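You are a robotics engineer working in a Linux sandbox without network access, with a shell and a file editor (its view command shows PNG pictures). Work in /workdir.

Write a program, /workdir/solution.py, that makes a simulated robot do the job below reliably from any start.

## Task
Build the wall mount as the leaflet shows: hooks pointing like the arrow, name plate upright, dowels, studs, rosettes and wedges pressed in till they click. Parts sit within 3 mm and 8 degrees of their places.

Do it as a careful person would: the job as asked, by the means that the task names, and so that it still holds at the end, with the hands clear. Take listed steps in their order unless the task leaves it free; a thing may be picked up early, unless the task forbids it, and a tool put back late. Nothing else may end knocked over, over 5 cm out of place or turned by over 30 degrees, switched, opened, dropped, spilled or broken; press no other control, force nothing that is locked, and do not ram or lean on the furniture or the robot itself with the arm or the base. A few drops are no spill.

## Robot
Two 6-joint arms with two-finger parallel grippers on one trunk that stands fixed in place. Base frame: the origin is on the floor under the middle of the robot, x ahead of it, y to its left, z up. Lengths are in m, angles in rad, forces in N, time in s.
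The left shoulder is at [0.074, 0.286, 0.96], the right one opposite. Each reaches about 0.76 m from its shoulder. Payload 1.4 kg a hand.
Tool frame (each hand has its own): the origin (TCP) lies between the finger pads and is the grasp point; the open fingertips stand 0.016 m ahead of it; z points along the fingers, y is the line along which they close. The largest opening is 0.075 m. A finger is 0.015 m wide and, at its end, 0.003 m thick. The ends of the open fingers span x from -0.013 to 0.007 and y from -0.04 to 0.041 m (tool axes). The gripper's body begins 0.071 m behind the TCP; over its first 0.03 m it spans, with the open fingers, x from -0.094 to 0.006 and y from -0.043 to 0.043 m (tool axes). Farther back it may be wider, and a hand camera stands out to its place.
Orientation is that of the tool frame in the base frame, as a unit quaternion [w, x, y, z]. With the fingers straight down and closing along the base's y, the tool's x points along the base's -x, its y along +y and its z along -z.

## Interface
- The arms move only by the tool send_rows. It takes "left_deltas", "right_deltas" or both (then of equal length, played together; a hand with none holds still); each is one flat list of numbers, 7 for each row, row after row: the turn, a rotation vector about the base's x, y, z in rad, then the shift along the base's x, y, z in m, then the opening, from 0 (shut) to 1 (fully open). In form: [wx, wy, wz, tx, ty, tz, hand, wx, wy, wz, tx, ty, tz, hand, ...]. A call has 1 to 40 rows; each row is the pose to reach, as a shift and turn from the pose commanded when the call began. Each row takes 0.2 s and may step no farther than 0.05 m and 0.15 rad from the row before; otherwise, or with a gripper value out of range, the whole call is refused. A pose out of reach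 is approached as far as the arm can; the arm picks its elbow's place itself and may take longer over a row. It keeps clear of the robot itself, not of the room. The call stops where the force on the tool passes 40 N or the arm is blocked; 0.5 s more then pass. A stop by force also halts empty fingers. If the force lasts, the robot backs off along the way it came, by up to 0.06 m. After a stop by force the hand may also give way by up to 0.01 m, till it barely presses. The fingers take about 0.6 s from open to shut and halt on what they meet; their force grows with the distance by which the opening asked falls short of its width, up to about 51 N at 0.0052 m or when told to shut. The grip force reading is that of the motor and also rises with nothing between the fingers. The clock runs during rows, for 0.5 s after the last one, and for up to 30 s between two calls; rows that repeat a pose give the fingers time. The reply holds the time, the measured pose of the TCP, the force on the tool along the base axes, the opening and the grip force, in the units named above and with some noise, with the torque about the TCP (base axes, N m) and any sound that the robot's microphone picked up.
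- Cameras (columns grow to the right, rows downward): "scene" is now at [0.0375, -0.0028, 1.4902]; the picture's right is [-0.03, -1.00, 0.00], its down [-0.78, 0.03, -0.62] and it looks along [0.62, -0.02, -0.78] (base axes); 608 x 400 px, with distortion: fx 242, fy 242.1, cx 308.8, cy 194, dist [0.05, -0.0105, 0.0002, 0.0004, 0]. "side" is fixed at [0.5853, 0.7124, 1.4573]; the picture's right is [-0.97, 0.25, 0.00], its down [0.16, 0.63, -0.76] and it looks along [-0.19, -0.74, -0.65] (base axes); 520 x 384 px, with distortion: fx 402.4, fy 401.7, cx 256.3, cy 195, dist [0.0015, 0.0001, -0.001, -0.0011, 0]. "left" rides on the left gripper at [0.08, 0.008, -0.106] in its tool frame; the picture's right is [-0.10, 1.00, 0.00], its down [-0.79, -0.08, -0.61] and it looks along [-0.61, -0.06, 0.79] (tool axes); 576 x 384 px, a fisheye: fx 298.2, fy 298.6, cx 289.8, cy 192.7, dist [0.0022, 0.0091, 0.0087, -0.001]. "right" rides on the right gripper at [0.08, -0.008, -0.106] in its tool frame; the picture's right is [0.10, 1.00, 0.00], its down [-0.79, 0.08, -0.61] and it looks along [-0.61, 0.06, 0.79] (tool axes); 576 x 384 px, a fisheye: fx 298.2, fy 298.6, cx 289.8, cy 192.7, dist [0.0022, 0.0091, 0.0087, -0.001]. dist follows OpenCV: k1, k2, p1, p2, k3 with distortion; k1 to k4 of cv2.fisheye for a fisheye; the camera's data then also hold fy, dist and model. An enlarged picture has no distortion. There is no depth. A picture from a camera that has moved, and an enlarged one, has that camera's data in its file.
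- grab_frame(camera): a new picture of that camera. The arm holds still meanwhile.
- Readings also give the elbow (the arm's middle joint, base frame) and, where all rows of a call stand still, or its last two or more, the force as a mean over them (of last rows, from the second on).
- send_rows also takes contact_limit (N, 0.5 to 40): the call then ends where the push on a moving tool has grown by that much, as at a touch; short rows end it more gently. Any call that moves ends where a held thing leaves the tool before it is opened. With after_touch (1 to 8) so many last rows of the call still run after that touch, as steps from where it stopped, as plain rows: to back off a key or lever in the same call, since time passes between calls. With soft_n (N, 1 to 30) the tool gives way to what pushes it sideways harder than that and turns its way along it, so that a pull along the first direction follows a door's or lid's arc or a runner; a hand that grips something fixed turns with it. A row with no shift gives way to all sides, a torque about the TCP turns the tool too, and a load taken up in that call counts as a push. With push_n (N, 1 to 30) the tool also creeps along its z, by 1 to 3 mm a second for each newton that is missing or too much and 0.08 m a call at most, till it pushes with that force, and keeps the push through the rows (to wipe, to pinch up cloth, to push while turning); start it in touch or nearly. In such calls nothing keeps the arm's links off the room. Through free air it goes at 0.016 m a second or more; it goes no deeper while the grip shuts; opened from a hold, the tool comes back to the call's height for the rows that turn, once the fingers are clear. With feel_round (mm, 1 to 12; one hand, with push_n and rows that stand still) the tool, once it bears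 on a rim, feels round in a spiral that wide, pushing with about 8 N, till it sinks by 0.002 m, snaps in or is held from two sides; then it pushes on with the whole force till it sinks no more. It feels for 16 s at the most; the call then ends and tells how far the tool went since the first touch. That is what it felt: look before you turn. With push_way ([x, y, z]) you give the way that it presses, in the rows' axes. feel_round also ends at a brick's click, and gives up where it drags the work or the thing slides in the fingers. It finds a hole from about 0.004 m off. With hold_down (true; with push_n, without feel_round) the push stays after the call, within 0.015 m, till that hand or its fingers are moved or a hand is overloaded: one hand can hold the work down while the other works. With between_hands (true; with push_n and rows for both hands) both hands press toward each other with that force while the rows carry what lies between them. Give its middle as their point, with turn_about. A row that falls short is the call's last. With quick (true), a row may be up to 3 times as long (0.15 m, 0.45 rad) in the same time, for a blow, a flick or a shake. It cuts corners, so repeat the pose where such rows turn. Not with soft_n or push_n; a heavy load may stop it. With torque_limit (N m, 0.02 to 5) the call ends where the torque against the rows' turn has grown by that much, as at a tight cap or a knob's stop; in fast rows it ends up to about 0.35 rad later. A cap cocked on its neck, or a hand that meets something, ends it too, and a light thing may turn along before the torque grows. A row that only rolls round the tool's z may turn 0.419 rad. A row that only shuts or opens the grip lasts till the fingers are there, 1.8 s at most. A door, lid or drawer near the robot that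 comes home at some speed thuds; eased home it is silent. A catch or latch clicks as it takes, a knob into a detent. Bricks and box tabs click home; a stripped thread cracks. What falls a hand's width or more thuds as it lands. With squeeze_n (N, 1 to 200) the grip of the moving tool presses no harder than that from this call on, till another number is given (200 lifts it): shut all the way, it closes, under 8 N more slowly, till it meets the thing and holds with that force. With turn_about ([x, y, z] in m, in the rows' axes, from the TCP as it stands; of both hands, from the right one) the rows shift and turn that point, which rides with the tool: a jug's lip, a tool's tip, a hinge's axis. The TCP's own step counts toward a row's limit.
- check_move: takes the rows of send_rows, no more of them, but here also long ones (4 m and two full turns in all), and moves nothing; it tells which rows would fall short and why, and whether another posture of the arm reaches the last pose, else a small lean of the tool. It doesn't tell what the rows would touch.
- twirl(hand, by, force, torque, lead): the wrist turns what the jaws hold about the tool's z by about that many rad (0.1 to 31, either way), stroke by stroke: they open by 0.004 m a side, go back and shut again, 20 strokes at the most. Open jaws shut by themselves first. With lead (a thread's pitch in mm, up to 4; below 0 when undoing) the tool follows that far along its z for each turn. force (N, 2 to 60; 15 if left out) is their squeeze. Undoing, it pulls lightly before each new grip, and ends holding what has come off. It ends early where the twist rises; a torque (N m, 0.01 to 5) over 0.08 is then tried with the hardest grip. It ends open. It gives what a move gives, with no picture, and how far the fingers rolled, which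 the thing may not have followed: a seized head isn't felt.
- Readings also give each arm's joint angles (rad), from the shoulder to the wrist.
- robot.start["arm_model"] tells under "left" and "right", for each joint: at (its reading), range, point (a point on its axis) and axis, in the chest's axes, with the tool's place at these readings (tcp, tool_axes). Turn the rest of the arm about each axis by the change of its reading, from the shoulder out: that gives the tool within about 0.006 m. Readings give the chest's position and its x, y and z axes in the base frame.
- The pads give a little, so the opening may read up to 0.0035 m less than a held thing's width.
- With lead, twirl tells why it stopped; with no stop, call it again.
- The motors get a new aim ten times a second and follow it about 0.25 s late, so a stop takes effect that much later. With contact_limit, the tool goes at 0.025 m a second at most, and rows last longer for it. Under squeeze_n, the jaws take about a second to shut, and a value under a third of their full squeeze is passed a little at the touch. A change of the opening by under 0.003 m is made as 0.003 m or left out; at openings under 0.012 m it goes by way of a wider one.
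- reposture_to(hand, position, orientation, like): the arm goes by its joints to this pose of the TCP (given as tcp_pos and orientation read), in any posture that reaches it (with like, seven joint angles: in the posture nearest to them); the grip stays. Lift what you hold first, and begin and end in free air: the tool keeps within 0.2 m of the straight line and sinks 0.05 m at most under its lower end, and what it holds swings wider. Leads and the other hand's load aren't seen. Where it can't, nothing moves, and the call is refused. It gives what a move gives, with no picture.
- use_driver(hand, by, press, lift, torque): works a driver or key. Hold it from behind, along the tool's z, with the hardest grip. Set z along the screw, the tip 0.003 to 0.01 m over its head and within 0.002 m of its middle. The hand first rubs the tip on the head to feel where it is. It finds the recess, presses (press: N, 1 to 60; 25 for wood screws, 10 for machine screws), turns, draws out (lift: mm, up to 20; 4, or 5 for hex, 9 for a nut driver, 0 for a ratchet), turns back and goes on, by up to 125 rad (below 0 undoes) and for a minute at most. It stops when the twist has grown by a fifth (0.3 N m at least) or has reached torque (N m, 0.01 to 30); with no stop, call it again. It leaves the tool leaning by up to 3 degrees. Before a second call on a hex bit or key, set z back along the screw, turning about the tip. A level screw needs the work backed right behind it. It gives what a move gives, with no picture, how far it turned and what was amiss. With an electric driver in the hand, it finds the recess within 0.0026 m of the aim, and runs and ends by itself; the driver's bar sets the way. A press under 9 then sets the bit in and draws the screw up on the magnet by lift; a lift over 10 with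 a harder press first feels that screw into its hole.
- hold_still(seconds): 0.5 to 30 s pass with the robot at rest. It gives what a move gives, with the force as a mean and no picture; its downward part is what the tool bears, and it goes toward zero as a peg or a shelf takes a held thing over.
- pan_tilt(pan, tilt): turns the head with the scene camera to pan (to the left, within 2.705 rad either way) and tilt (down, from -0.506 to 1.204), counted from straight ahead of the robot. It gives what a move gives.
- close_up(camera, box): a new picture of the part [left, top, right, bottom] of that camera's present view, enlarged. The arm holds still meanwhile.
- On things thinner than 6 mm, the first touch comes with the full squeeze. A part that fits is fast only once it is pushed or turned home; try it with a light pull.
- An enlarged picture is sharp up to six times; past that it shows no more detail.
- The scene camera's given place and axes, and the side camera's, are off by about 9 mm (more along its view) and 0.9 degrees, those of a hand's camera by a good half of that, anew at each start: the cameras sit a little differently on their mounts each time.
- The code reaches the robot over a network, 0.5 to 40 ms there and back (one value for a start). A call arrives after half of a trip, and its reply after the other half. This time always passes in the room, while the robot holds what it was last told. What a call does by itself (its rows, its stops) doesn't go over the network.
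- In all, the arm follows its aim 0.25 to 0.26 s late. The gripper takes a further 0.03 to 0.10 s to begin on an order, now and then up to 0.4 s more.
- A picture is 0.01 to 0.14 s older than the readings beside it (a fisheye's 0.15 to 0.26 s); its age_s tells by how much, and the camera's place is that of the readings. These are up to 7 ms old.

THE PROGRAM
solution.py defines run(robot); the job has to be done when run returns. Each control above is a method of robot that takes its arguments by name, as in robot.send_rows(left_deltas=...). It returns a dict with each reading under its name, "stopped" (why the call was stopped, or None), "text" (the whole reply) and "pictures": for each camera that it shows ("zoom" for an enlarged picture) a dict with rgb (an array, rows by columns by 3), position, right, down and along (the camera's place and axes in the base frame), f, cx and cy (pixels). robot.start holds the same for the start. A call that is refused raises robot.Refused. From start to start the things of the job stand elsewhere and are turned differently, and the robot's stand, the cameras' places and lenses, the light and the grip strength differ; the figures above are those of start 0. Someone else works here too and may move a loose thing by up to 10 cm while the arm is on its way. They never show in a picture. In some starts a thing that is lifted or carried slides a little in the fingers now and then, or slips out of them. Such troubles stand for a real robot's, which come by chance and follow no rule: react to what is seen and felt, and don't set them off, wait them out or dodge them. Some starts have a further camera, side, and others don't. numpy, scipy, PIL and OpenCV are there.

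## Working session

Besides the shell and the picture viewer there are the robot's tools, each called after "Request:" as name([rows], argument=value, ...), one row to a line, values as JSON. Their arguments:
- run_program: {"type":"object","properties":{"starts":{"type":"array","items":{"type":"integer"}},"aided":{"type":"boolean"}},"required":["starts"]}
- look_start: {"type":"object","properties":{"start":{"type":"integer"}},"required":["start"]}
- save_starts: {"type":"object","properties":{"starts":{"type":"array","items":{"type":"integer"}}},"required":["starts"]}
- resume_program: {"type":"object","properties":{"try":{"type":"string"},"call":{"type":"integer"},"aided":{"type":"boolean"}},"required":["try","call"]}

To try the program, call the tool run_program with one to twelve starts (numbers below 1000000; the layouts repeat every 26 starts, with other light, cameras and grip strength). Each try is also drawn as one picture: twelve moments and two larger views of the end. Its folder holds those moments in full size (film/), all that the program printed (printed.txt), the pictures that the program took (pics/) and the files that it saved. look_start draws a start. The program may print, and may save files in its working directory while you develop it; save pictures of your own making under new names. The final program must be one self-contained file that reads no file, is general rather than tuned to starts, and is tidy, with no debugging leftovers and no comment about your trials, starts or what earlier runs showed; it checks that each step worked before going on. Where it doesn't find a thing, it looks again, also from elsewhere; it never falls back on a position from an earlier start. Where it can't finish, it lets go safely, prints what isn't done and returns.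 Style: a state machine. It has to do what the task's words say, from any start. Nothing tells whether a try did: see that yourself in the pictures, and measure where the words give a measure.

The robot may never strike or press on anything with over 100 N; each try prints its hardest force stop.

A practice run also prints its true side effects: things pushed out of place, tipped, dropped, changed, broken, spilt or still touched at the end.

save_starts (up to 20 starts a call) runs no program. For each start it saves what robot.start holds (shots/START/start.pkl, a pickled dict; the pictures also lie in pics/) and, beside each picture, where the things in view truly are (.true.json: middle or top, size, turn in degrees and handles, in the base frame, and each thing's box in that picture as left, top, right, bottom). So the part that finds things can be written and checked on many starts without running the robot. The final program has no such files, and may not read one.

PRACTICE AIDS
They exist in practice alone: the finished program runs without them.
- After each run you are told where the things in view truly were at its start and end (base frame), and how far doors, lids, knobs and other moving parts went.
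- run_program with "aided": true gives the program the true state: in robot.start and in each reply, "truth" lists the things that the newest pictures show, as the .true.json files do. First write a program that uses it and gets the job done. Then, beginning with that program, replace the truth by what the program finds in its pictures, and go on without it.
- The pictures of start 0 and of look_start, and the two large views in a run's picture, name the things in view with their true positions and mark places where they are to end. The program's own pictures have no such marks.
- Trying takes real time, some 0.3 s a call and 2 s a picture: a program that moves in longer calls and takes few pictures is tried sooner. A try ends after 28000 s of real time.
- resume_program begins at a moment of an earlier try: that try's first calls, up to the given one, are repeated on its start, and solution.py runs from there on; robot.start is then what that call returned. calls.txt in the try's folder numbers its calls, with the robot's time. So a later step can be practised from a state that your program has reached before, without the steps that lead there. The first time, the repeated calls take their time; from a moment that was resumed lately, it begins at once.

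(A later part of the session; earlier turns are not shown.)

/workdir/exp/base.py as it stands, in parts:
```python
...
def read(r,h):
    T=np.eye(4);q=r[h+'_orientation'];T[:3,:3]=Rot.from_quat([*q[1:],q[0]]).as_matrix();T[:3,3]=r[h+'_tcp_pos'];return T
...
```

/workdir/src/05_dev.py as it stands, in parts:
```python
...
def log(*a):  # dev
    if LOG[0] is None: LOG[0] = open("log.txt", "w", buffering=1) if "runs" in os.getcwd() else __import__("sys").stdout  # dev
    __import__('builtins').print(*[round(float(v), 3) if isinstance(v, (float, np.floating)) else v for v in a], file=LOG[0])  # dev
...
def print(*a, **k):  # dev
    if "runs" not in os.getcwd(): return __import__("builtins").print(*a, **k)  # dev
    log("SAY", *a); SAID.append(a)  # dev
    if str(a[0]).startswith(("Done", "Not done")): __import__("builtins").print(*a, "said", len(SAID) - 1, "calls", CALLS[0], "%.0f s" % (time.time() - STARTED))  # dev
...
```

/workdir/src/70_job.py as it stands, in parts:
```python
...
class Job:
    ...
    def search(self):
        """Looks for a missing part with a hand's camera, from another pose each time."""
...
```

View /workdir/v/a.png

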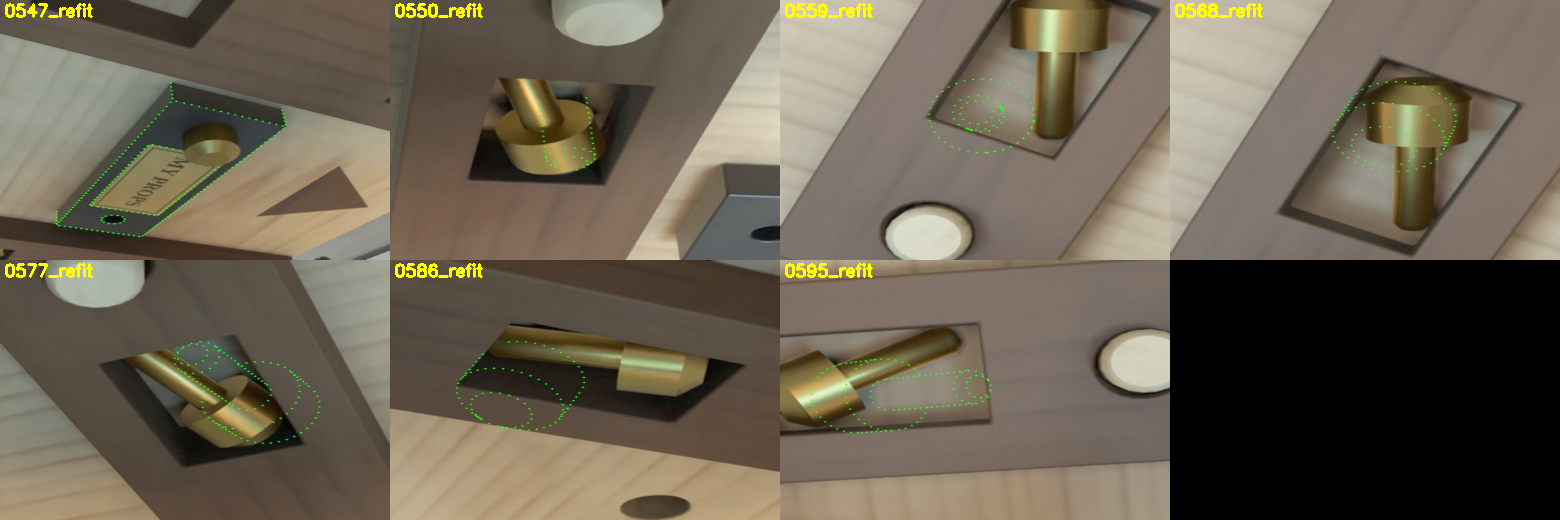

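```bash
cd /workdir && for s in 112 116 105; do echo "=== $s"; grep -nE "SAY|INJECT|GIVE UP|CRASH|heard: (thud|pop)|^found|^shove" runs/032_start$s/log.txt | awk 'NR>19' | grep -v "did not get through: the held\|has left the fingers" | cut -c1-150 | head -70; done
```

```text
=== 112
890:INJECT at row 6 of 19
929:SAY The plate is off its place.
1053:INJECT at row 9 of 18
1073:found stud 0.955 [-126.6  -53.1    6.2] [0.27 0.95 0.17] 73.828
1125:INJECT at row 7 of 21
1145:found stud 0.949 [ -88.  -350.8    6.2] [-0.94  0.3   0.17] 162.329
1532:SAY The stud is not where it was taken to be.
1555:found stud 0.836 [ 80.9 -19.7  25.2] [ 0.2  -0.96  0.17] -78.303
1568:SAY No hand can take the stud as it lies.
1569:shove left -31/96 [ 94.501 -27.502  41.143] [-36.031  14.925   0.   ] 0 from [ 81.428 -18.768  26.494]
1599:found stud 0.839 [ 58.1 -13.8  25.2] [ 0.03 -0.98  0.17] -88.386
1612:SAY No hand can take the stud as it lies.
1613:shove left +30/75 [ 70.726 -24.862  40.345] [-27.577  27.577   0.   ] 0 from [ 60.879 -12.246  26.125]
1643:found stud 0.838 [38.9  0.2 25.2] [ 0.37 -0.91  0.17] -67.94
1764:INJECT at row 13 of 32
1784:found stud 1.054 [-106.5 -202.1    6.2] [-0.95  0.25  0.18] 165.426
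1806:SAY The plate is off its place.
1828:SAY No hand can take the plate as it lies.
1829:shove left +30/-15 [29.083 -6.922 38.965] [-64.   0.   0.] 0 from [ 7.907 -7.43  23.842]
1871:GIVE UP plate
1909:INJECT at row 13 of 17
1930:found plate 1.214 [-23.5 247.6   4.6] [0. 0. 1.] 0.079
2341:INJECT at row 18 of 22
2361:found hook 0.637 [-27.3  74.2  46.2] [0.96 0.04 0.27] 2.75
2390:SAY The hook is not where it was taken to be.
2410:found hook 0.631 [-29.4  75.7  53.6] [-1.   -0.09 -0.02] 145.442
2421:SAY The hook is not where it was taken to be.
2441:found hook 0.602 [-32.6  70.   44.4] [-1.    0.   -0.03] -90.136
2452:SAY The hook is not where it was taken to be.
2472:found hook 0.586 [-32.3  75.   53.8] [ 1.    0.07 -0.  ] -73.356
2483:SAY The hook is not where it was taken to be.
2504:found hook 0.552 [-21.6  76.5  53.3] [-1.   -0.09  0.  ] 81.386
2643:SAY approach: the hook has moved
2681:SAY approach: the hook has moved
2884:SAY align: the batten does not show in its place
2956:SAY The batten is not where it was taken to be.
2966:found batten 0.766 [ 1.3 95.9 26. ] [ 0. -0.  1.] 165.312
2968:GIVE UP batten
2971:SAY Not done: 1 x batten, 1 x plate, 2 x stud, 1 x hook, 4 x wedge
=== 116
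794:INJECT at row 34 of 37
814:found stud 0.836 [ 50.4 -45.3  25.2] [-0.98 -0.12  0.17] -173.111
840:SAY No hand can take the stud as it lies.
841:shove right +25/103 [ 66.381 -44.491  42.365] [-19.   0.   0.] 0 from [ 49.292 -45.762  25.034]
871:found stud 0.856 [ 47.8 -45.6  25.2] [-0.98 -0.11  0.18] -173.457
884:SAY No hand can take the stud as it lies.
885:shove right +46/8 [ 31.432 -68.16   42.508] [27.171 65.595  0.   ] 0 from [ 47.14  -46.111  24.856]
915:found stud 0.739 [ 48.1 -45.5  25.2] [-0.98 -0.12  0.17] -172.85
928:SAY No hand can take the stud as it lies.
929:shove right +22/86 [ 21.27  -43.259  42.877] [19.  0.  0.] 0 from [ 47.101 -46.097  24.885]
974:SAY No hand can take the stud as it lies.
975:shove right +31/84 [ 78.494 -43.247  42.435] [-19.   0.   0.] 0 from [ 62.092 -46.192  25.049]
1010:found stud 0.836 [ 61.3 -45.5  25.2] [-0.98 -0.06  0.17] -176.624
1157:SAY No hand can take the stud as it lies.
1158:shove right +22/116 [ 33.552 -45.001  42.833] [19.  0.  0.] 0 from [ 60.34  -45.802  24.837]
1198:SAY No hand can take the stud as it lies.
1199:shove right +38/46 [ 90.642 -52.968  43.088] [-36.031  14.925   0.   ] 0 from [ 75.488 -47.354  24.965]
1234:found stud 0.711 [ 51.9 -25.6  33.2] [-0.46  0.07  0.89] 173.298
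1245:SAY The stud is not where it was taken to be.
1257:found stud 0.682 [ 68.2 -32.1  25.2] [-0.91  0.39  0.17] 156.931
1376:INJECT at row 20 of 32
1396:found stud 1.065 [-42.2  -2.3  25.2] [-0.11  0.98  0.18] 96.594
1548:SAY align: the plate does not show in its place
1770:SAY The stud is not where it was taken to be.
1782:found stud 0.514 [25.1 38.  29.9] [ 0.83  0.41 -0.37] -153.507
1784:GIVE UP stud
1906:INJECT at row 26 of 43
1926:found rosette 1.243 [-167.7   -6.1   12.1] [0.76 0.09 0.64] 6.91
2052:INJECT at row 12 of 29
2072:found rosette 1.421 [ -23.5 -265.2   13.1] [-0.  0.  1.] -0.056
2192:INJECT at row 12 of 32
2212:found rosette 1.2 [-38.3   8.7  32.9] [ 0.7   0.71 -0.  ] -134.794
2973:SAY The hook is off its place.
3093:SAY The hook is off its place.
3386:INJECT at row 23 of 26
3406:found wedge 1.168 [ 0.8 92.1 51. ] [ 0. -0.  1.] 89.989
3460:SAY The wedge is not where it was taken to be.
3474:found wedge 0.997 [ 5.4 91.9 43.3] [0.99 0.01 0.13] 90.379
3485:SAY The wedge is not where it was taken to be.
3489:found wedge 0.638 [13.5 78.1 36.7] [-0.99  0.11  0.01] 120.6
3514:SAY No hand can take the wedge as it lies.
3515:shove left +56/-82 [19.    68.783 50.858] [-24.492  59.128   0.   ] 0 from [13.428 77.854 36.99 ]
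3545:found wedge 0.929 [-4.6 92.2 51. ] [ 0. -0.  1.] 89.728
3556:SAY The wedge is not where it was taken to be.
3560:found wedge 0.759 [  0.8 115.8  28.5] [ 0.99 -0.14 -0.02] 83.035
3583:SAY No hand can take the wedge as it lies.
3584:shove left -22/79 [ 11.668 121.883  51.983] [-64.   0.   0.] 0 from [-10.913 121.865  34.417]
3609:found wedge 0.804 [ -4.7 115.2  28.3] [0.99 0.14 0.02] 97.161
3642:SAY No hand can take the wedge as it lies.
3643:shove left +31/39 [ 22.326 108.761  39.011] [-64.   0.   0.] 0 from [ -1.361 102.677  24.284]
3675:found wedge 0.723 [-33.3 118.5  37. ] [-0. -0.  1.] 173.298
3699:SAY The wedge is not where it was taken to be.
3714:found wedge 0.443 [-30.2 118.5  37. ] [-0.  0. -1.] 173.862
3725:SAY The wedge is not where it was taken to be.
3729:found wedge 0.55 [-26.2 125.7  35.2] [-0.26 -0.66 -0.7 ] 82.579
3731:GIVE UP wedge
3734:SAY Not done: 1 x stud, 2 x wedge
=== 105
457:INJECT at row 6 of 15
498:INJECT at row 25 of 35
518:found batten 1.484 [-38.3 153.9  26.3] [-0. -0.  1.] 34.48
809:INJECT at row 14 of 19
829:found stud 1.038 [-18.6  19.1  31.1] [0.69 0.35 0.64] 22.828
985:INJECT at row 20 of 29
1005:found stud 1.324 [-52.9 -43.1  34. ] [-0. -0.  1.] 0.009
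1227:INJECT at row 19 of 28
1247:found rosette 1.221 [ 35.8 259.8  13.1] [-0. -0.  1.] -0.262
1462:INJECT at row 9 of 24
1482:found hook 0.922 [188.1 283.    2. ] [ 0.96 -0.13  0.26] -8.12
1804:INJECT at row 14 of 18
1836:SAY align: the hand or the hook met something on the way down
1855:SAY align: the hand or the hook met something on the way down
1874:found hook 1.443 [-181.2  -46.2   13.5] [-0.48 -0.83  0.27] -118.644
1999:SAY No hand can take the hook as it lies.
2000:shove left +25/88 [191.062 302.532  37.628] [-24.492 -59.128   0.   ] 0 from [188.538 283.199   2.282]
2030:found hook 1.028 [185.9 268.4  -1.4] [ 0.94 -0.35 -0.  ] 69.361
2507:INJECT at row 17 of 27
2527:found wedge 0.943 [ 174.1 -160.2   -7.5] [ 0.53  0.85 -0.  ] -156.511
2674:INJECT at row 9 of 24
2675:  #1055 t1708 right 11  at [ -52.3 -335.5  155.8] F [-1.3, 0.0, -0.5] gap 27.7/0 heard: thud
2744:INJECT at row 17 of 29
2745:  #1080 t1753 right 19  at [  50.9 -107.7  170.6] F [-1.6, -1.5, -0.5] gap 27.8/0 heard: thud
2764:found wedge 1.311 [  56.9 -164.1   37. ] [-0. -0.  1.] 1.215
2907:SAY No hand can take the wedge as it lies.
2908:shove right -22/-94 [ 172.819 -159.042   12.828] [-32.336  13.394   0.   ] 6 from [ 174.408 -160.357   -6.927]
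2938:found wedge 0.899 [ 173.1 -159.7   -7.5] [ 0.53  0.85 -0.  ] -135.978
2951:SAY No hand can take the wedge as it lies.
2952:shove right +30/-60 [ 170.726 -163.234   11.802] [-32.336  13.394   0.   ] 6 from [ 173.391 -159.988   -6.947]
2979:found wedge 0.989 [ 168.3 -158.1   -7.5] [ 0.54  0.84 -0.  ] -45.223
3023:SAY grasp: the fingers stay 4 mm short of their place on the wedge
3065:INJECT at row 18 of 30
3085:found wedge 1.303 [ 77.3 112.4  22.9] [-1.    0.08  0.01] -107.549
3132:SAY grasp: the fingers did not shut on the wedge as planned
3145:found wedge 1.168 [103.1 108.7  15.4] [-0.63  0.01  0.77] 179.92
3157:GIVE UP wedge
3160:SAY Not done: 1 x wedge
```

View /workdir/runs/032_start113/film.png

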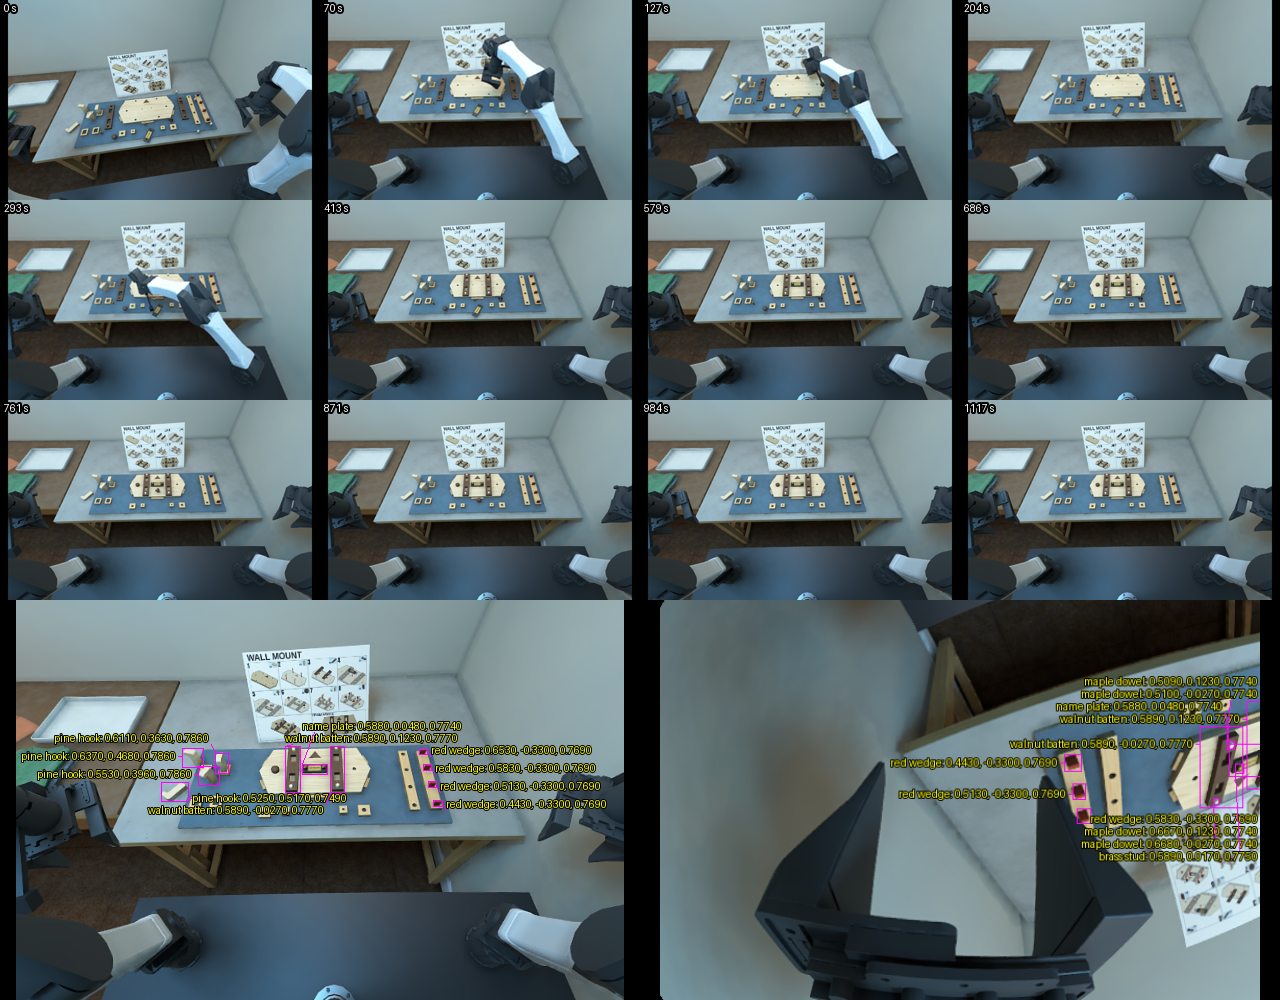

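```bash
cd /workdir && cat > exp/real.py <<'EOF'
import re,glob,sys
for run in sorted(r for p in sys.argv[1:] for r in glob.glob(f'runs/{p}_*')):
    L=open(run+'/log.txt').read().split('\n')
    state=None;inj=False;last=''
    for i,l in enumerate(L):
        if l.startswith('== ') and not l.startswith('== RECOVER'): state=l.split()[1:3]; 
        if l.startswith('== APPROACH'): inj=False
        if 'INJECT' in l: inj=True
        if re.match(r'  #\d+ t',l) and not l.split()[3]=='2': last=l
        if 'has left the fingers' in l and not inj:
            nxt=next((m for m in L[i:i+60] if m.startswith('found '+state[1])),'')
            at=re.search(r'at (\[.*?\])',last)
            print(run[5:],*state,at and at[1],'->',nxt[:75])
EOF
python3 exp/real.py 015 016 017 018 019 020 021 022 023 032; for p in 015 016 017 018 019 020 021 022 023 032; do ls -d runs/${p}_* | wc -l; done | xargs
```

```text
016_start26 CARRY batten [ -21.  -184.5   82. ] -> found batten 1.23 [ -30.1 -241.6    7.1] [-0.  0.  1.] 1.281
018_start52 CARRY dowel [ -80.8 -238.6   67.9] -> 
018_start60 CARRY wedge [-45.2  28.3 145.2] -> found wedge 1.237 [ 21.9 -34.3  28. ] [ 0.13 -0.99 -0.  ] 7.251
019_start53 CARRY batten [  91.3 -384.9   87.7] -> 
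019_start55 CARRY hook [ 21.2 -55.2 104.5] -> found hook 1.34 [-64.6  -6.5  54.1] [-0.  0.  1.] 19.224
022_start78 CARRY hook [-28.6 127.9 103.1] -> found hook 1.318 [ -4.4 209.5  35. ] [ 0. -0.  1.] 14.585
022_start82 CARRY wedge [ -66.4 -147.7  160.8] -> found wedge 1.372 [ -37.  -204.3    3.5] [1. 0. 0.] 85.846
022_start88 CARRY batten [ 82.4 414.  118.6] -> found batten 1.259 [ 83.3 416.3   7.1] [ 0. -0.  1.] 84.597
022_start88 CARRY wedge [ -81.2 -249.7  164. ] -> found wedge 1.422 [ -88.5 -261.     3.5] [0.25 0.97 0.  ] 150.496
023_start123 CARRY dowel [-45.7   2.9  78.7] -> found dowel 1.009 [-25.1 -95.2  25. ] [0. 1. 0.] 89.854
023_start84 CARRY rosette [-154.2  225.3   83.5] -> found rosette 1.267 [-151.1  220.1   12.1] [0.08 0.76 0.64] 84.33
023_start84 CARRY wedge [ -32.7 -165.5  149.2] -> found wedge 1.371 [ -27.3 -220.4    3.5] [-1.  0.  0.] 162.663
023_start89 CARRY batten [-40.8 243.1 102.6] -> 
032_start118 CARRY rosette [ -45.2 -153.1   75.5] -> found rosette 1.601 [-102.4 -178.4   13.1] [-0.  0.  1.] -0.399
0 6 2 7 6 1 7 7 7 7ls: cannot access 'runs/015_*': No such file or directory
```

```bash
cd /workdir && sed -n 3400,3735p runs/032_start116/log.txt | grep -E "^==|refit|SAY|found|examine|plan |shove|route" | cut -c1-150 | head -90; ls runs/032_start116/dbg | tail -32 | xargs
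```

```text
found wedge 1.168 [ 0.8 92.1 51. ] [ 0. -0.  1.] 89.989
== PLAN None 3183 s, cpu 463, 487 MB
== EXAMINE batten 3183 s, cpu 463, 487 MB
examine left +40/-30 [-31.093  93.079  93.092]
== CHECK batten 3190 s, cpu 463, 487 MB
== EXAMINE batten 3192 s, cpu 463, 487 MB
examine left +30/-30 [-35.675  95.724 128.76 ]
== CHECK batten 3197 s, cpu 463, 487 MB
== EXAMINE batten 3198 s, cpu 464, 487 MB
examine left +40/-60 [-28.902 126.002 119.904]
== CHECK batten 3202 s, cpu 464, 487 MB
refit batten [-0.5 -0.1 -0.2 | -0.2 0.0 0.2] 0.784 at [ 0.3 74.6 18.8]
== PLAN batten 3204 s, cpu 465, 487 MB
== EXAMINE hook 3204 s, cpu 465, 487 MB
examine right +40/30 [ 20.601  56.641 121.11 ]
== CHECK hook 3216 s, cpu 465, 487 MB
refit hook [0.1 -0.4 0.4 | 0.0 0.1 0.4] 0.742 at [44.5 74.6 19.4]
== PLAN hook 3220 s, cpu 466, 487 MB
== EXAMINE wedge 3220 s, cpu 466, 487 MB
examine left +40/-60 [-17.529 123.903 118.096]
== CHECK wedge 3232 s, cpu 466, 487 MB
refit wedge [1.3 -0.7 -0.0 | -0.1 -0.0 -0.4] 0.038 at [ 2.2 91.4 33. ]
SAY The wedge is not where it was taken to be.
== SURVEY wedge 3247 s, cpu 478, 487 MB
found wedge 0.997 [ 5.4 91.9 43.3] [0.99 0.01 0.13] 90.379
== PLAN None 3268 s, cpu 481, 492 MB
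== EXAMINE wedge 3268 s, cpu 481, 492 MB
examine right +30/45 [-11.942  74.563 115.703]
== CHECK wedge 3275 s, cpu 481, 492 MB
refit wedge [-0.5 -7.6 0.0 | 1.9 1.3 -5.2] 0.257 at [-13.   84.1  41. ]
SAY The wedge is not where it was taken to be.
found wedge 0.638 [13.5 78.1 36.7] [-0.99  0.11  0.01] 120.6
== PLAN wedge 3288 s, cpu 492, 492 MB
== EXAMINE wedge 3288 s, cpu 492, 492 MB
examine right +40/75 [ -1.809  20.942 130.618]
== CHECK wedge 3302 s, cpu 492, 492 MB
refit wedge [-0.1 -0.4 0.4 | -0.6 -0.3 -0.3] 0.753 at [31.3 75.8 36.9]
== SURVEY wedge 3306 s, cpu 493, 492 MB
== PLAN None 3316 s, cpu 496, 492 MB
== SHOVE wedge 3316 s, cpu 496, 492 MB
SAY No hand can take the wedge as it lies.
shove left +56/-82 [19.    68.783 50.858] [-24.492  59.128   0.   ] 0 from [13.428 77.854 36.99 ]
== SURVEY wedge 3350 s, cpu 497, 492 MB
found wedge 0.929 [-4.6 92.2 51. ] [ 0. -0.  1.] 89.728
== PLAN None 3361 s, cpu 503, 492 MB
== EXAMINE wedge 3361 s, cpu 503, 492 MB
examine left +30/-30 [-40.959 113.169 153.764]
== CHECK wedge 3366 s, cpu 503, 492 MB
refit wedge [1.7 6.4 35.5 | 177.2 0.0 0.7] 0.092 at [-2.9 98.6 68.5]
SAY The wedge is not where it was taken to be.
found wedge 0.759 [  0.8 115.8  28.5] [ 0.99 -0.14 -0.02] 83.035
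== PLAN wedge 3380 s, cpu 516, 492 MB
== EXAMINE wedge 3380 s, cpu 516, 492 MB
examine left +30/-45 [-16.548 133.158 100.972]
== CHECK wedge 3386 s, cpu 516, 492 MB
refit wedge [-11.7 6.3 6.0 | 0.2 0.4 -0.9] 0.523 at [-28.7 124.6  34.9]
== SURVEY wedge 3395 s, cpu 523, 492 MB
== PLAN None 3405 s, cpu 526, 492 MB
== SHOVE wedge 3405 s, cpu 526, 492 MB
SAY No hand can take the wedge as it lies.
shove left -22/79 [ 11.668 121.883  51.983] [-64.   0.   0.] 0 from [-10.913 121.865  34.417]
== SURVEY wedge 3429 s, cpu 527, 492 MB
found wedge 0.804 [ -4.7 115.2  28.3] [0.99 0.14 0.02] 97.161
== PLAN None 3442 s, cpu 534, 492 MB
== EXAMINE wedge 3442 s, cpu 534, 492 MB
examine left +30/-30 [-41.105 136.243 131.069]
== CHECK wedge 3448 s, cpu 534, 492 MB
refit wedge [-0.7 1.2 4.3 | 177.6 25.5 -6.9] 0.384 at [-23.3 113.8  32.2]
== PLAN wedge 3458 s, cpu 541, 492 MB
route wedge 10.987 [(0, [-50.0, 328.0, 9.0], 0.0), (0, [-56.0, 0.0, 19.0], 1.0), (1, [28.0, -75.0, 28.0], 1.0)]
plan left 10.987 width 36.0 ('+51/-82', 4.5, array([-23.3, 113.8,  32.2])) ('+10/-0', 7.0, array([-50., 328.,   9.])) grip [-2.776 12.918 18.   ]
== APPROACH wedge 3467 s, cpu 550, 492 MB
refit wedge [37.1 -7.8 -9.3 | 18.2 -76.3 157.9] 0.584 at [ 13.8 106.   22.9]
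== PLAN wedge 3485 s, cpu 556, 492 MB
route wedge 12.105 [(0, [-132.0, 244.0, 9.0], 0.0), (1, [-145.0, -378.0, 0.0], 1.0), (1, [28.0, -75.0, 28.0], 1.0)]
plan left 12.105 width 36.0 ('+57/-88', 4.5, array([ 13.8, 106. ,  22.9])) ('-30/-90', 4.5, array([-132.,  244.,    9.])) grip [-12.281  -9.075  18.  
== APPROACH wedge 3490 s, cpu 560, 492 MB
refit wedge [2.6 -0.7 1.5 | 175.4 16.6 -2.6] 0.555 at [ 16.4 105.4  24.5]
== PLAN wedge 3506 s, cpu 567, 492 MB
== SHOVE wedge 3506 s, cpu 567, 492 MB
SAY No hand can take the wedge as it lies.
shove left +31/39 [ 22.326 108.761  39.011] [-64.   0.   0.] 0 from [ -1.361 102.677  24.284]
== SURVEY wedge 3529 s, cpu 569, 492 MB
found wedge 0.723 [-33.3 118.5  37. ] [-0. -0.  1.] 173.298
== PLAN None 3542 s, cpu 576, 492 MB
== EXAMINE wedge 3542 s, cpu 576, 492 MB
examine left -20/90 [-33.298 158.203 102.361]
== CHECK wedge 3548 s, cpu 576, 492 MB
refit wedge [-1.7 1.3 -0.0 | -0.1 -0.1 0.5] 0.46 at [-34.9 119.8  19. ]
== PLAN wedge 3555 s, cpu 582, 492 MB
1303_grasp.jpg 1306_held.jpg 1309_held.jpg 1312_held.jpg 1315_held.jpg 1326_refit.jpg 1329_refit.jpg 1337_grasp.jpg 1346_stock.jpg 1353_refit.jpg 1357_refit.jpg 1361_refit.jpg 1361_stock.jpg 1367_stock.jpg 1370_refit.jpg 1370_stock.jpg 1374_refit.jpg 1394_stock.jpg 1397_refit.jpg 1397_stock.jpg 1400_refit.jpg 1418_stock.jpg 1421_refit.jpg 1424_refit.jpg 1427_refit.jpg 1442_stock.jpg 1445_refit.jpg 1449_refit.jpg 1449_stock.jpg 1455_stock.jpg 1458_refit.jpg 1458_stock.jpg
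```

```bash
cd /workdir && cat exp/dbg.py | head -30; python3 exp/dbg.py 032_start116 1360 1460
```

```text
import cv2,glob,sys,numpy as np
run,lo,hi=sys.argv[1],int(sys.argv[2]),int(sys.argv[3]); tags=sys.argv[4].split(',') if len(sys.argv)>4 else ('refit','held','grasp')
fs=[f for f in sorted(glob.glob(f'/workdir/runs/{run}/dbg/*.jpg')) if lo<=int(f.split('/')[-1][:4])<=hi and f.split('_')[-1][:-4] in tags][:12]
ims=[]
for f in fs:
    im=cv2.imread(f); im=(255*(im/255.)**0.7).astype(np.uint8); im=cv2.resize(im,(390,260),interpolation=cv2.INTER_AREA); cv2.putText(im,f.split('/')[-1][:-4],(4,16),0,.55,(0,255,255),2); ims.append(im)
cols=4 if len(ims)>6 else 3
while len(ims)%cols: ims.append(ims[0]*0)
cv2.imwrite('/workdir/v/a.png',np.vstack([np.hstack(ims[i:i+cols]) for i in range(0,len(ims),cols)]))
```

View /workdir/v/a.png

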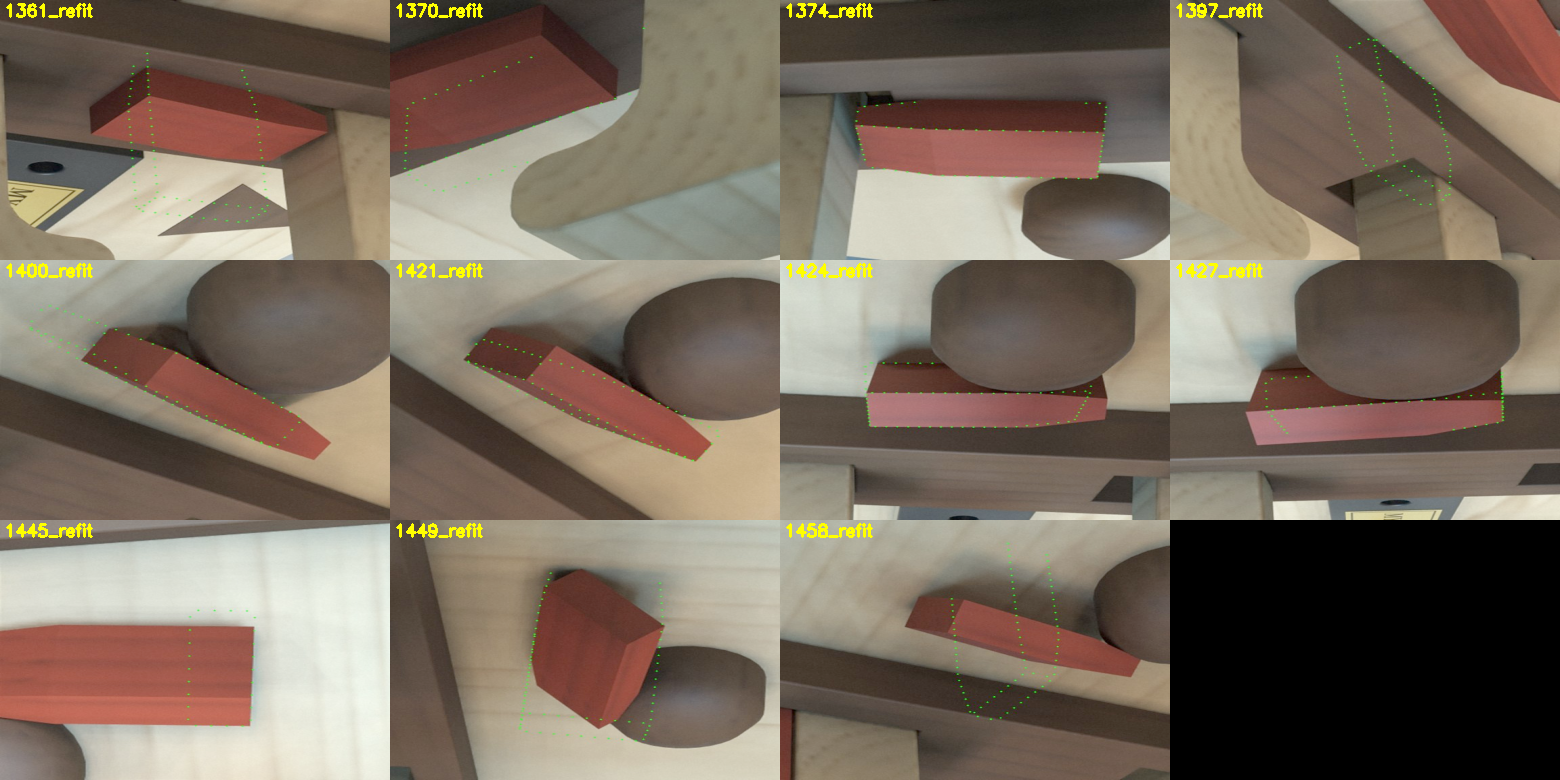

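```bash
cd /workdir && mv inject.txt inject.off && mv limit.txt limit.off && mv noinspect.txt noinspect.off && ls *.txt *.off; cmp solution.py exp/sol_032.py
```

```text
inject.off
limit.off
noinspect.off
ls: cannot access '*.txt': No such file or directory
```

Request:
run_program(starts=[20,21,22,23,24,25])

```text
start 20: the program ran to its end; ended at 1766 s after 1137 calls; force stops 0; side effects: none; picture: runs/033_start20/film.png
truly, at the start (base frame, m): walnut batten middle [0.568, 0.193, 0.758], turned -90.0 degrees; pine hook middle [0.416, 0.208, 0.786], turned -101.0 degrees; pine hook middle [0.652, 0.428, 0.749], turned 121.0 degrees; walnut batten middle [0.472, -0.308, 0.758], turned 86.0 degrees; pine hook middle [0.439, 0.385, 0.753], turned 87.0 degrees; pine hook middle [0.555, 0.31, 0.786], turned 64.0 degrees; name plate middle [0.43, -0.052, 0.755], turned -90.0 degrees; maple dowel middle [0.435, -0.47, 0.768], turned 36.0 degrees; maple dowel middle [0.464, -0.255, 0.768], turned 126.0 degrees; maple dowel middle [0.659, -0.464, 0.768], turned 145.0 degrees; maple dowel middle [0.721, -0.166, 0.757], turned 7.0 degrees; red wedge middle [0.443, -0.43, 0.769], turned -90.0 degrees; red wedge middle [0.513, -0.43, 0.769], turned -90.0 degrees; red wedge middle [0.583, -0.43, 0.769], turned -90.0 degrees; red wedge middle [0.653, -0.43, 0.769], turned -90.0 degrees; brass stud middle [0.483, 0.235, 0.766], turned -158.0 degrees
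truly, at the end (base frame, m): walnut batten middle [0.589, 0.022, 0.777], turned -90.0 degrees; pine hook middle [0.56, 0.022, 0.805], turned -90.0 degrees; pine hook middle [0.56, -0.128, 0.805], turned -90.0 degrees; walnut batten middle [0.589, -0.128, 0.777], turned 90.0 degrees; pine hook middle [0.642, -0.127, 0.805], turned -90.0 degrees; pine hook middle [0.641, 0.022, 0.805], turned -90.0 degrees; name plate middle [0.588, -0.052, 0.774], turned -89.0 degrees; maple dowel middle [0.51, -0.128, 0.774], turned -54.0 degrees; maple dowel middle [0.667, 0.023, 0.774], turned 140.0 degrees; maple dowel middle [0.668, -0.127, 0.774], turned 160.0 degrees; maple dowel middle [0.509, 0.022, 0.774], turned -7.0 degrees; red wedge middle [0.535, 0.022, 0.788], turned -90.0 degrees; red wedge middle [0.535, -0.128, 0.788], turned -89.0 degrees; red wedge middle [0.617, 0.022, 0.788], turned -90.0 degrees; red wedge middle [0.617, -0.128, 0.788], turned -90.0 degrees; brass stud middle [0.588, -0.022, 0.775], turned 127.0 degrees
Done. said 0 calls 1136 3303 s

start 21: the program ran to its end; ended at 1670 s after 1036 calls; force stops 0; side effects: none; picture: runs/033_start21/film.png
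truly, at the start (base frame, m): walnut batten middle [0.568, 0.343, 0.758], turned -90.0 degrees; pine hook middle [0.424, 0.461, 0.786], turned -126.0 degrees; pine hook middle [0.421, 0.398, 0.786], turned 103.0 degrees; walnut batten middle [0.395, -0.307, 0.758], turned -7.0 degrees; pine hook middle [0.509, 0.469, 0.786], turned 101.0 degrees; pine hook middle [0.457, 0.571, 0.749], turned -145.0 degrees; name plate middle [0.43, 0.098, 0.755], turned -90.0 degrees; maple dowel middle [0.407, 0.022, 0.768], turned 54.0 degrees; maple dowel middle [0.593, -0.341, 0.746], turned 0.0 degrees; maple dowel middle [0.553, -0.173, 0.768], turned -21.0 degrees; maple dowel middle [0.734, -0.209, 0.757], turned 65.0 degrees; red wedge middle [0.443, -0.28, 0.769], turned -90.0 degrees; red wedge middle [0.513, -0.28, 0.769], turned -90.0 degrees; red wedge middle [0.583, -0.28, 0.769], turned -90.0 degrees; red wedge middle [0.653, -0.28, 0.769], turned -90.0 degrees; brass stud middle [0.526, 0.41, 0.766], turned -133.0 degrees
truly, at the end (base frame, m): walnut batten middle [0.588, 0.174, 0.777], turned -90.0 degrees; pine hook middle [0.641, 0.174, 0.805], turned -90.0 degrees; pine hook middle [0.641, 0.022, 0.805], turned -90.0 degrees; walnut batten middle [0.588, 0.023, 0.777], turned -90.0 degrees; pine hook middle [0.559, 0.173, 0.805], turned -90.0 degrees; pine hook middle [0.559, 0.023, 0.805], turned -90.0 degrees; name plate middle [0.588, 0.098, 0.774], turned -90.0 degrees; maple dowel middle [0.667, 0.173, 0.774], turned 69.0 degrees; maple dowel middle [0.509, 0.024, 0.774], turned -51.0 degrees; maple dowel middle [0.667, 0.023, 0.774], turned -7.0 degrees; maple dowel middle [0.509, 0.174, 0.774], turned 94.0 degrees; red wedge middle [0.535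, 0.023, 0.788], turned -90.0 degrees; red wedge middle [0.535, 0.173, 0.788], turned -90.0 degrees; red wedge middle [0.617, 0.173, 0.788], turned -90.0 degrees; red wedge middle [0.617, 0.023, 0.788], turned -90.0 degrees; brass stud middle [0.588, 0.129, 0.775], turned -177.0 degrees
Done. said 1 calls 1035 3024 s

start 22: the program ran to its end; ended at 2135 s after 1280 calls; force stops 0; side effects: none; picture: runs/033_start22/film.png
truly, at the start (base frame, m): walnut batten middle [0.518, 0.243, 0.758], turned -90.0 degrees; pine hook middle [0.366, 0.366, 0.786], turned 138.0 degrees; pine hook middle [0.461, 0.343, 0.786], turned 97.0 degrees; walnut batten middle [0.518, -0.247, 0.758], turned -90.0 degrees; pine hook middle [0.653, 0.381, 0.786], turned -16.0 degrees; pine hook middle [0.516, 0.348, 0.786], turned 81.0 degrees; name plate middle [0.355, -0.033, 0.755], turned -106.0 degrees; maple dowel middle [0.405, -0.238, 0.768], turned 16.0 degrees; maple dowel middle [0.369, -0.358, 0.768], turned 43.0 degrees; maple dowel middle [0.343, -0.266, 0.768], turned -26.0 degrees; maple dowel middle [0.669, -0.235, 0.757], turned -32.0 degrees; red wedge middle [0.393, -0.38, 0.769], turned -90.0 degrees; red wedge middle [0.463, -0.38, 0.769], turned -90.0 degrees; red wedge middle [0.533, -0.38, 0.769], turned -90.0 degrees; red wedge middle [0.603, -0.38, 0.769], turned -90.0 degrees; brass stud middle [0.401, 0.258, 0.766], turned -106.0 degrees
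truly, at the end (base frame, m): walnut batten middle [0.539, 0.072, 0.777], turned -90.0 degrees; pine hook middle [0.591, -0.078, 0.805], turned -90.0 degrees; pine hook middle [0.592, 0.072, 0.805], turned -90.0 degrees; walnut batten middle [0.538, -0.078, 0.777], turned -90.0 degrees; pine hook middle [0.51, -0.078, 0.805], turned -90.0 degrees; pine hook middle [0.51, 0.071, 0.805], turned -90.0 degrees; name plate middle [0.539, -0.003, 0.774], turned -90.0 degrees; maple dowel middle [0.618, 0.072, 0.774], turned 79.0 degrees; maple dowel middle [0.46, -0.078, 0.774], turned 12.0 degrees; maple dowel middle [0.618, -0.078, 0.774], turned 64.0 degrees; maple dowel middle [0.46, 0.072, 0.774], turned -32.0 degrees; red wedge middle [0.486, 0.072, 0.788], turned -89.0 degrees; red wedge middle [0.486, -0.078, 0.788], turned -91.0 degrees; red wedge middle [0.568, 0.072, 0.788], turned 90.0 degrees; red wedge middle [0.568, -0.078, 0.788], turned -90.0 degrees; brass stud middle [0.539, 0.028, 0.775], turned 90.0 degrees
Done. said 16 calls 1279 4016 s

start 23: the program ran to its end; ended at 1235 s after 800 calls; force stops 0; side effects: none; picture: runs/033_start23/film.png
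truly, at the start (base frame, m): walnut batten middle [0.518, 0.143, 0.758], turned -90.0 degrees; pine hook middle [0.358, 0.234, 0.786], turned 63.0 degrees; pine hook middle [0.643, 0.308, 0.786], turned 137.0 degrees; walnut batten middle [0.518, -0.347, 0.758], turned -90.0 degrees; pine hook middle [0.575, 0.304, 0.786], turned 121.0 degrees; pine hook middle [0.52, 0.204, 0.786], turned -44.0 degrees; name plate middle [0.38, -0.102, 0.755], turned -90.0 degrees; maple dowel middle [0.394, -0.314, 0.768], turned -127.0 degrees; maple dowel middle [0.653, -0.506, 0.768], turned -135.0 degrees; maple dowel middle [0.542, -0.45, 0.768], turned 72.0 degrees; maple dowel middle [0.669, -0.395, 0.757], turned -48.0 degrees; red wedge middle [0.393, -0.48, 0.769], turned -90.0 degrees; red wedge middle [0.463, -0.48, 0.769], turned -90.0 degrees; red wedge middle [0.533, -0.48, 0.769], turned -90.0 degrees; red wedge middle [0.603, -0.48, 0.769], turned -90.0 degrees; brass stud middle [0.343, -0.305, 0.766], turned 157.0 degrees
truly, at the end (base frame, m): walnut batten middle [0.539, -0.027, 0.777], turned -90.0 degrees; pine hook middle [0.592, -0.177, 0.805], turned -90.0 degrees; pine hook middle [0.51, -0.027, 0.805], turned -90.0 degrees; walnut batten middle [0.538, -0.177, 0.777], turned -90.0 degrees; pine hook middle [0.51, -0.178, 0.805], turned -90.0 degrees; pine hook middle [0.591, -0.027, 0.805], turned -89.0 degrees; name plate middle [0.538, -0.102, 0.774], turned -90.0 degrees; maple dowel middle [0.618, -0.177, 0.774], turned -159.0 degrees; maple dowel middle [0.618, -0.027, 0.774], turned -106.0 degrees; maple dowel middle [0.46, -0.177, 0.774], turned 116.0 degrees; maple dowel middle [0.459, -0.027, 0.774], turned -78.0 degrees; red wedge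 middle [0.485, -0.027, 0.788], turned -91.0 degrees; red wedge middle [0.485, -0.177, 0.788], turned -91.0 degrees; red wedge middle [0.567, -0.177, 0.788], turned -90.0 degrees; red wedge middle [0.567, -0.027, 0.788], turned -89.0 degrees; brass stud middle [0.539, -0.071, 0.775], turned -83.0 degrees
Done. said 0 calls 799 2511 s

start 24: the program ran to its end; ended at 1310 s after 806 calls; force stops 0; side effects: none; picture: runs/033_start24/film.png
truly, at the start (base frame, m): walnut batten middle [0.518, 0.193, 0.758], turned -90.0 degrees; pine hook middle [0.592, 0.425, 0.749], turned -163.0 degrees; pine hook middle [0.378, 0.304, 0.786], turned -42.0 degrees; walnut batten middle [0.4, -0.295, 0.758], turned 91.0 degrees; pine hook middle [0.397, 0.069, 0.786], turned 108.0 degrees; pine hook middle [0.528, 0.307, 0.786], turned -29.0 degrees; name plate middle [0.36, 0.208, 0.755], turned 6.0 degrees; maple dowel middle [0.409, -0.171, 0.768], turned -26.0 degrees; maple dowel middle [0.537, -0.315, 0.768], turned 142.0 degrees; maple dowel middle [0.63, -0.437, 0.768], turned 21.0 degrees; maple dowel middle [0.634, -0.303, 0.768], turned -177.0 degrees; red wedge middle [0.393, -0.43, 0.769], turned -90.0 degrees; red wedge middle [0.463, -0.43, 0.769], turned -90.0 degrees; red wedge middle [0.533, -0.43, 0.769], turned -90.0 degrees; red wedge middle [0.603, -0.43, 0.769], turned -90.0 degrees; brass stud middle [0.382, -0.008, 0.766], turned -58.0 degrees
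truly, at the end (base frame, m): walnut batten middle [0.539, 0.023, 0.777], turned -90.0 degrees; pine hook middle [0.51, 0.022, 0.805], turned -90.0 degrees; pine hook middle [0.592, 0.023, 0.805], turned -90.0 degrees; walnut batten middle [0.538, -0.127, 0.777], turned 90.0 degrees; pine hook middle [0.509, -0.126, 0.805], turned -91.0 degrees; pine hook middle [0.591, -0.127, 0.805], turned -91.0 degrees; name plate middle [0.538, -0.052, 0.774], turned -90.0 degrees; maple dowel middle [0.617, 0.023, 0.774], turned -24.0 degrees; maple dowel middle [0.459, -0.127, 0.774], turned -23.0 degrees; maple dowel middle [0.459, 0.023, 0.774], turned 7.0 degrees; maple dowel middle [0.617, -0.127, 0.774], turned -162.0 degrees; red wedge middle [0.485, 0.023, 0.788], turned -90.0 degrees; red wedge middle [0.485, -0.127, 0.788], turned -90.0 degrees; red wedge middle [0.567, -0.127, 0.788], turned -91.0 degrees; red wedge middle [0.567, 0.023, 0.788], turned -90.0 degrees; brass stud middle [0.538, -0.021, 0.775], turned -163.0 degrees
Done. said 1 calls 805 2493 s

start 25: the program ran to its end; ended at 1481 s after 907 calls; force stops 1, the hardest at 40 N; side effects: none; picture: runs/033_start25/film.png
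truly, at the start (base frame, m): walnut batten middle [0.518, 0.193, 0.758], turned -90.0 degrees; pine hook middle [0.521, 0.417, 0.749], turned 123.0 degrees; pine hook middle [0.368, 0.358, 0.786], turned 45.0 degrees; walnut batten middle [0.518, -0.297, 0.758], turned -90.0 degrees; pine hook middle [0.468, 0.36, 0.786], turned -78.0 degrees; pine hook middle [0.494, 0.265, 0.786], turned 65.0 degrees; name plate middle [0.347, -0.033, 0.755], turned -3.0 degrees; maple dowel middle [0.339, -0.101, 0.768], turned -160.0 degrees; maple dowel middle [0.525, -0.461, 0.768], turned 39.0 degrees; maple dowel middle [0.362, -0.333, 0.768], turned -74.0 degrees; maple dowel middle [0.671, -0.385, 0.757], turned -3.0 degrees; red wedge middle [0.393, -0.43, 0.769], turned -90.0 degrees; red wedge middle [0.463, -0.43, 0.769], turned -90.0 degrees; red wedge middle [0.533, -0.43, 0.769], turned -90.0 degrees; red wedge middle [0.603, -0.43, 0.769], turned -90.0 degrees; brass stud middle [0.344, 0.276, 0.766], turned -57.0 degrees
truly, at the end (base frame, m): walnut batten middle [0.536, 0.022, 0.777], turned -90.0 degrees; pine hook middle [0.506, -0.129, 0.805], turned -90.0 degrees; pine hook middle [0.589, 0.022, 0.805], turned -90.0 degrees; walnut batten middle [0.535, -0.129, 0.777], turned -90.0 degrees; pine hook middle [0.588, -0.129, 0.805], turned -90.0 degrees; pine hook middle [0.507, 0.021, 0.805], turned -90.0 degrees; name plate middle [0.536, -0.053, 0.774], turned -90.0 degrees; maple dowel middle [0.615, 0.021, 0.774], turned -55.0 degrees; maple dowel middle [0.615, -0.129, 0.774], turned 9.0 degrees; maple dowel middle [0.457, -0.129, 0.775], turned -62.0 degrees; maple dowel middle [0.457, 0.022, 0.774], turned 12.0 degrees; red wedge middle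 [0.483, 0.022, 0.788], turned -90.0 degrees; red wedge middle [0.483, -0.128, 0.788], turned -90.0 degrees; red wedge middle [0.565, -0.128, 0.788], turned -90.0 degrees; red wedge middle [0.565, 0.022, 0.788], turned -90.0 degrees; brass stud middle [0.536, -0.022, 0.775], turned -162.0 degrees
Done. said 3 calls 906 2939 s
```

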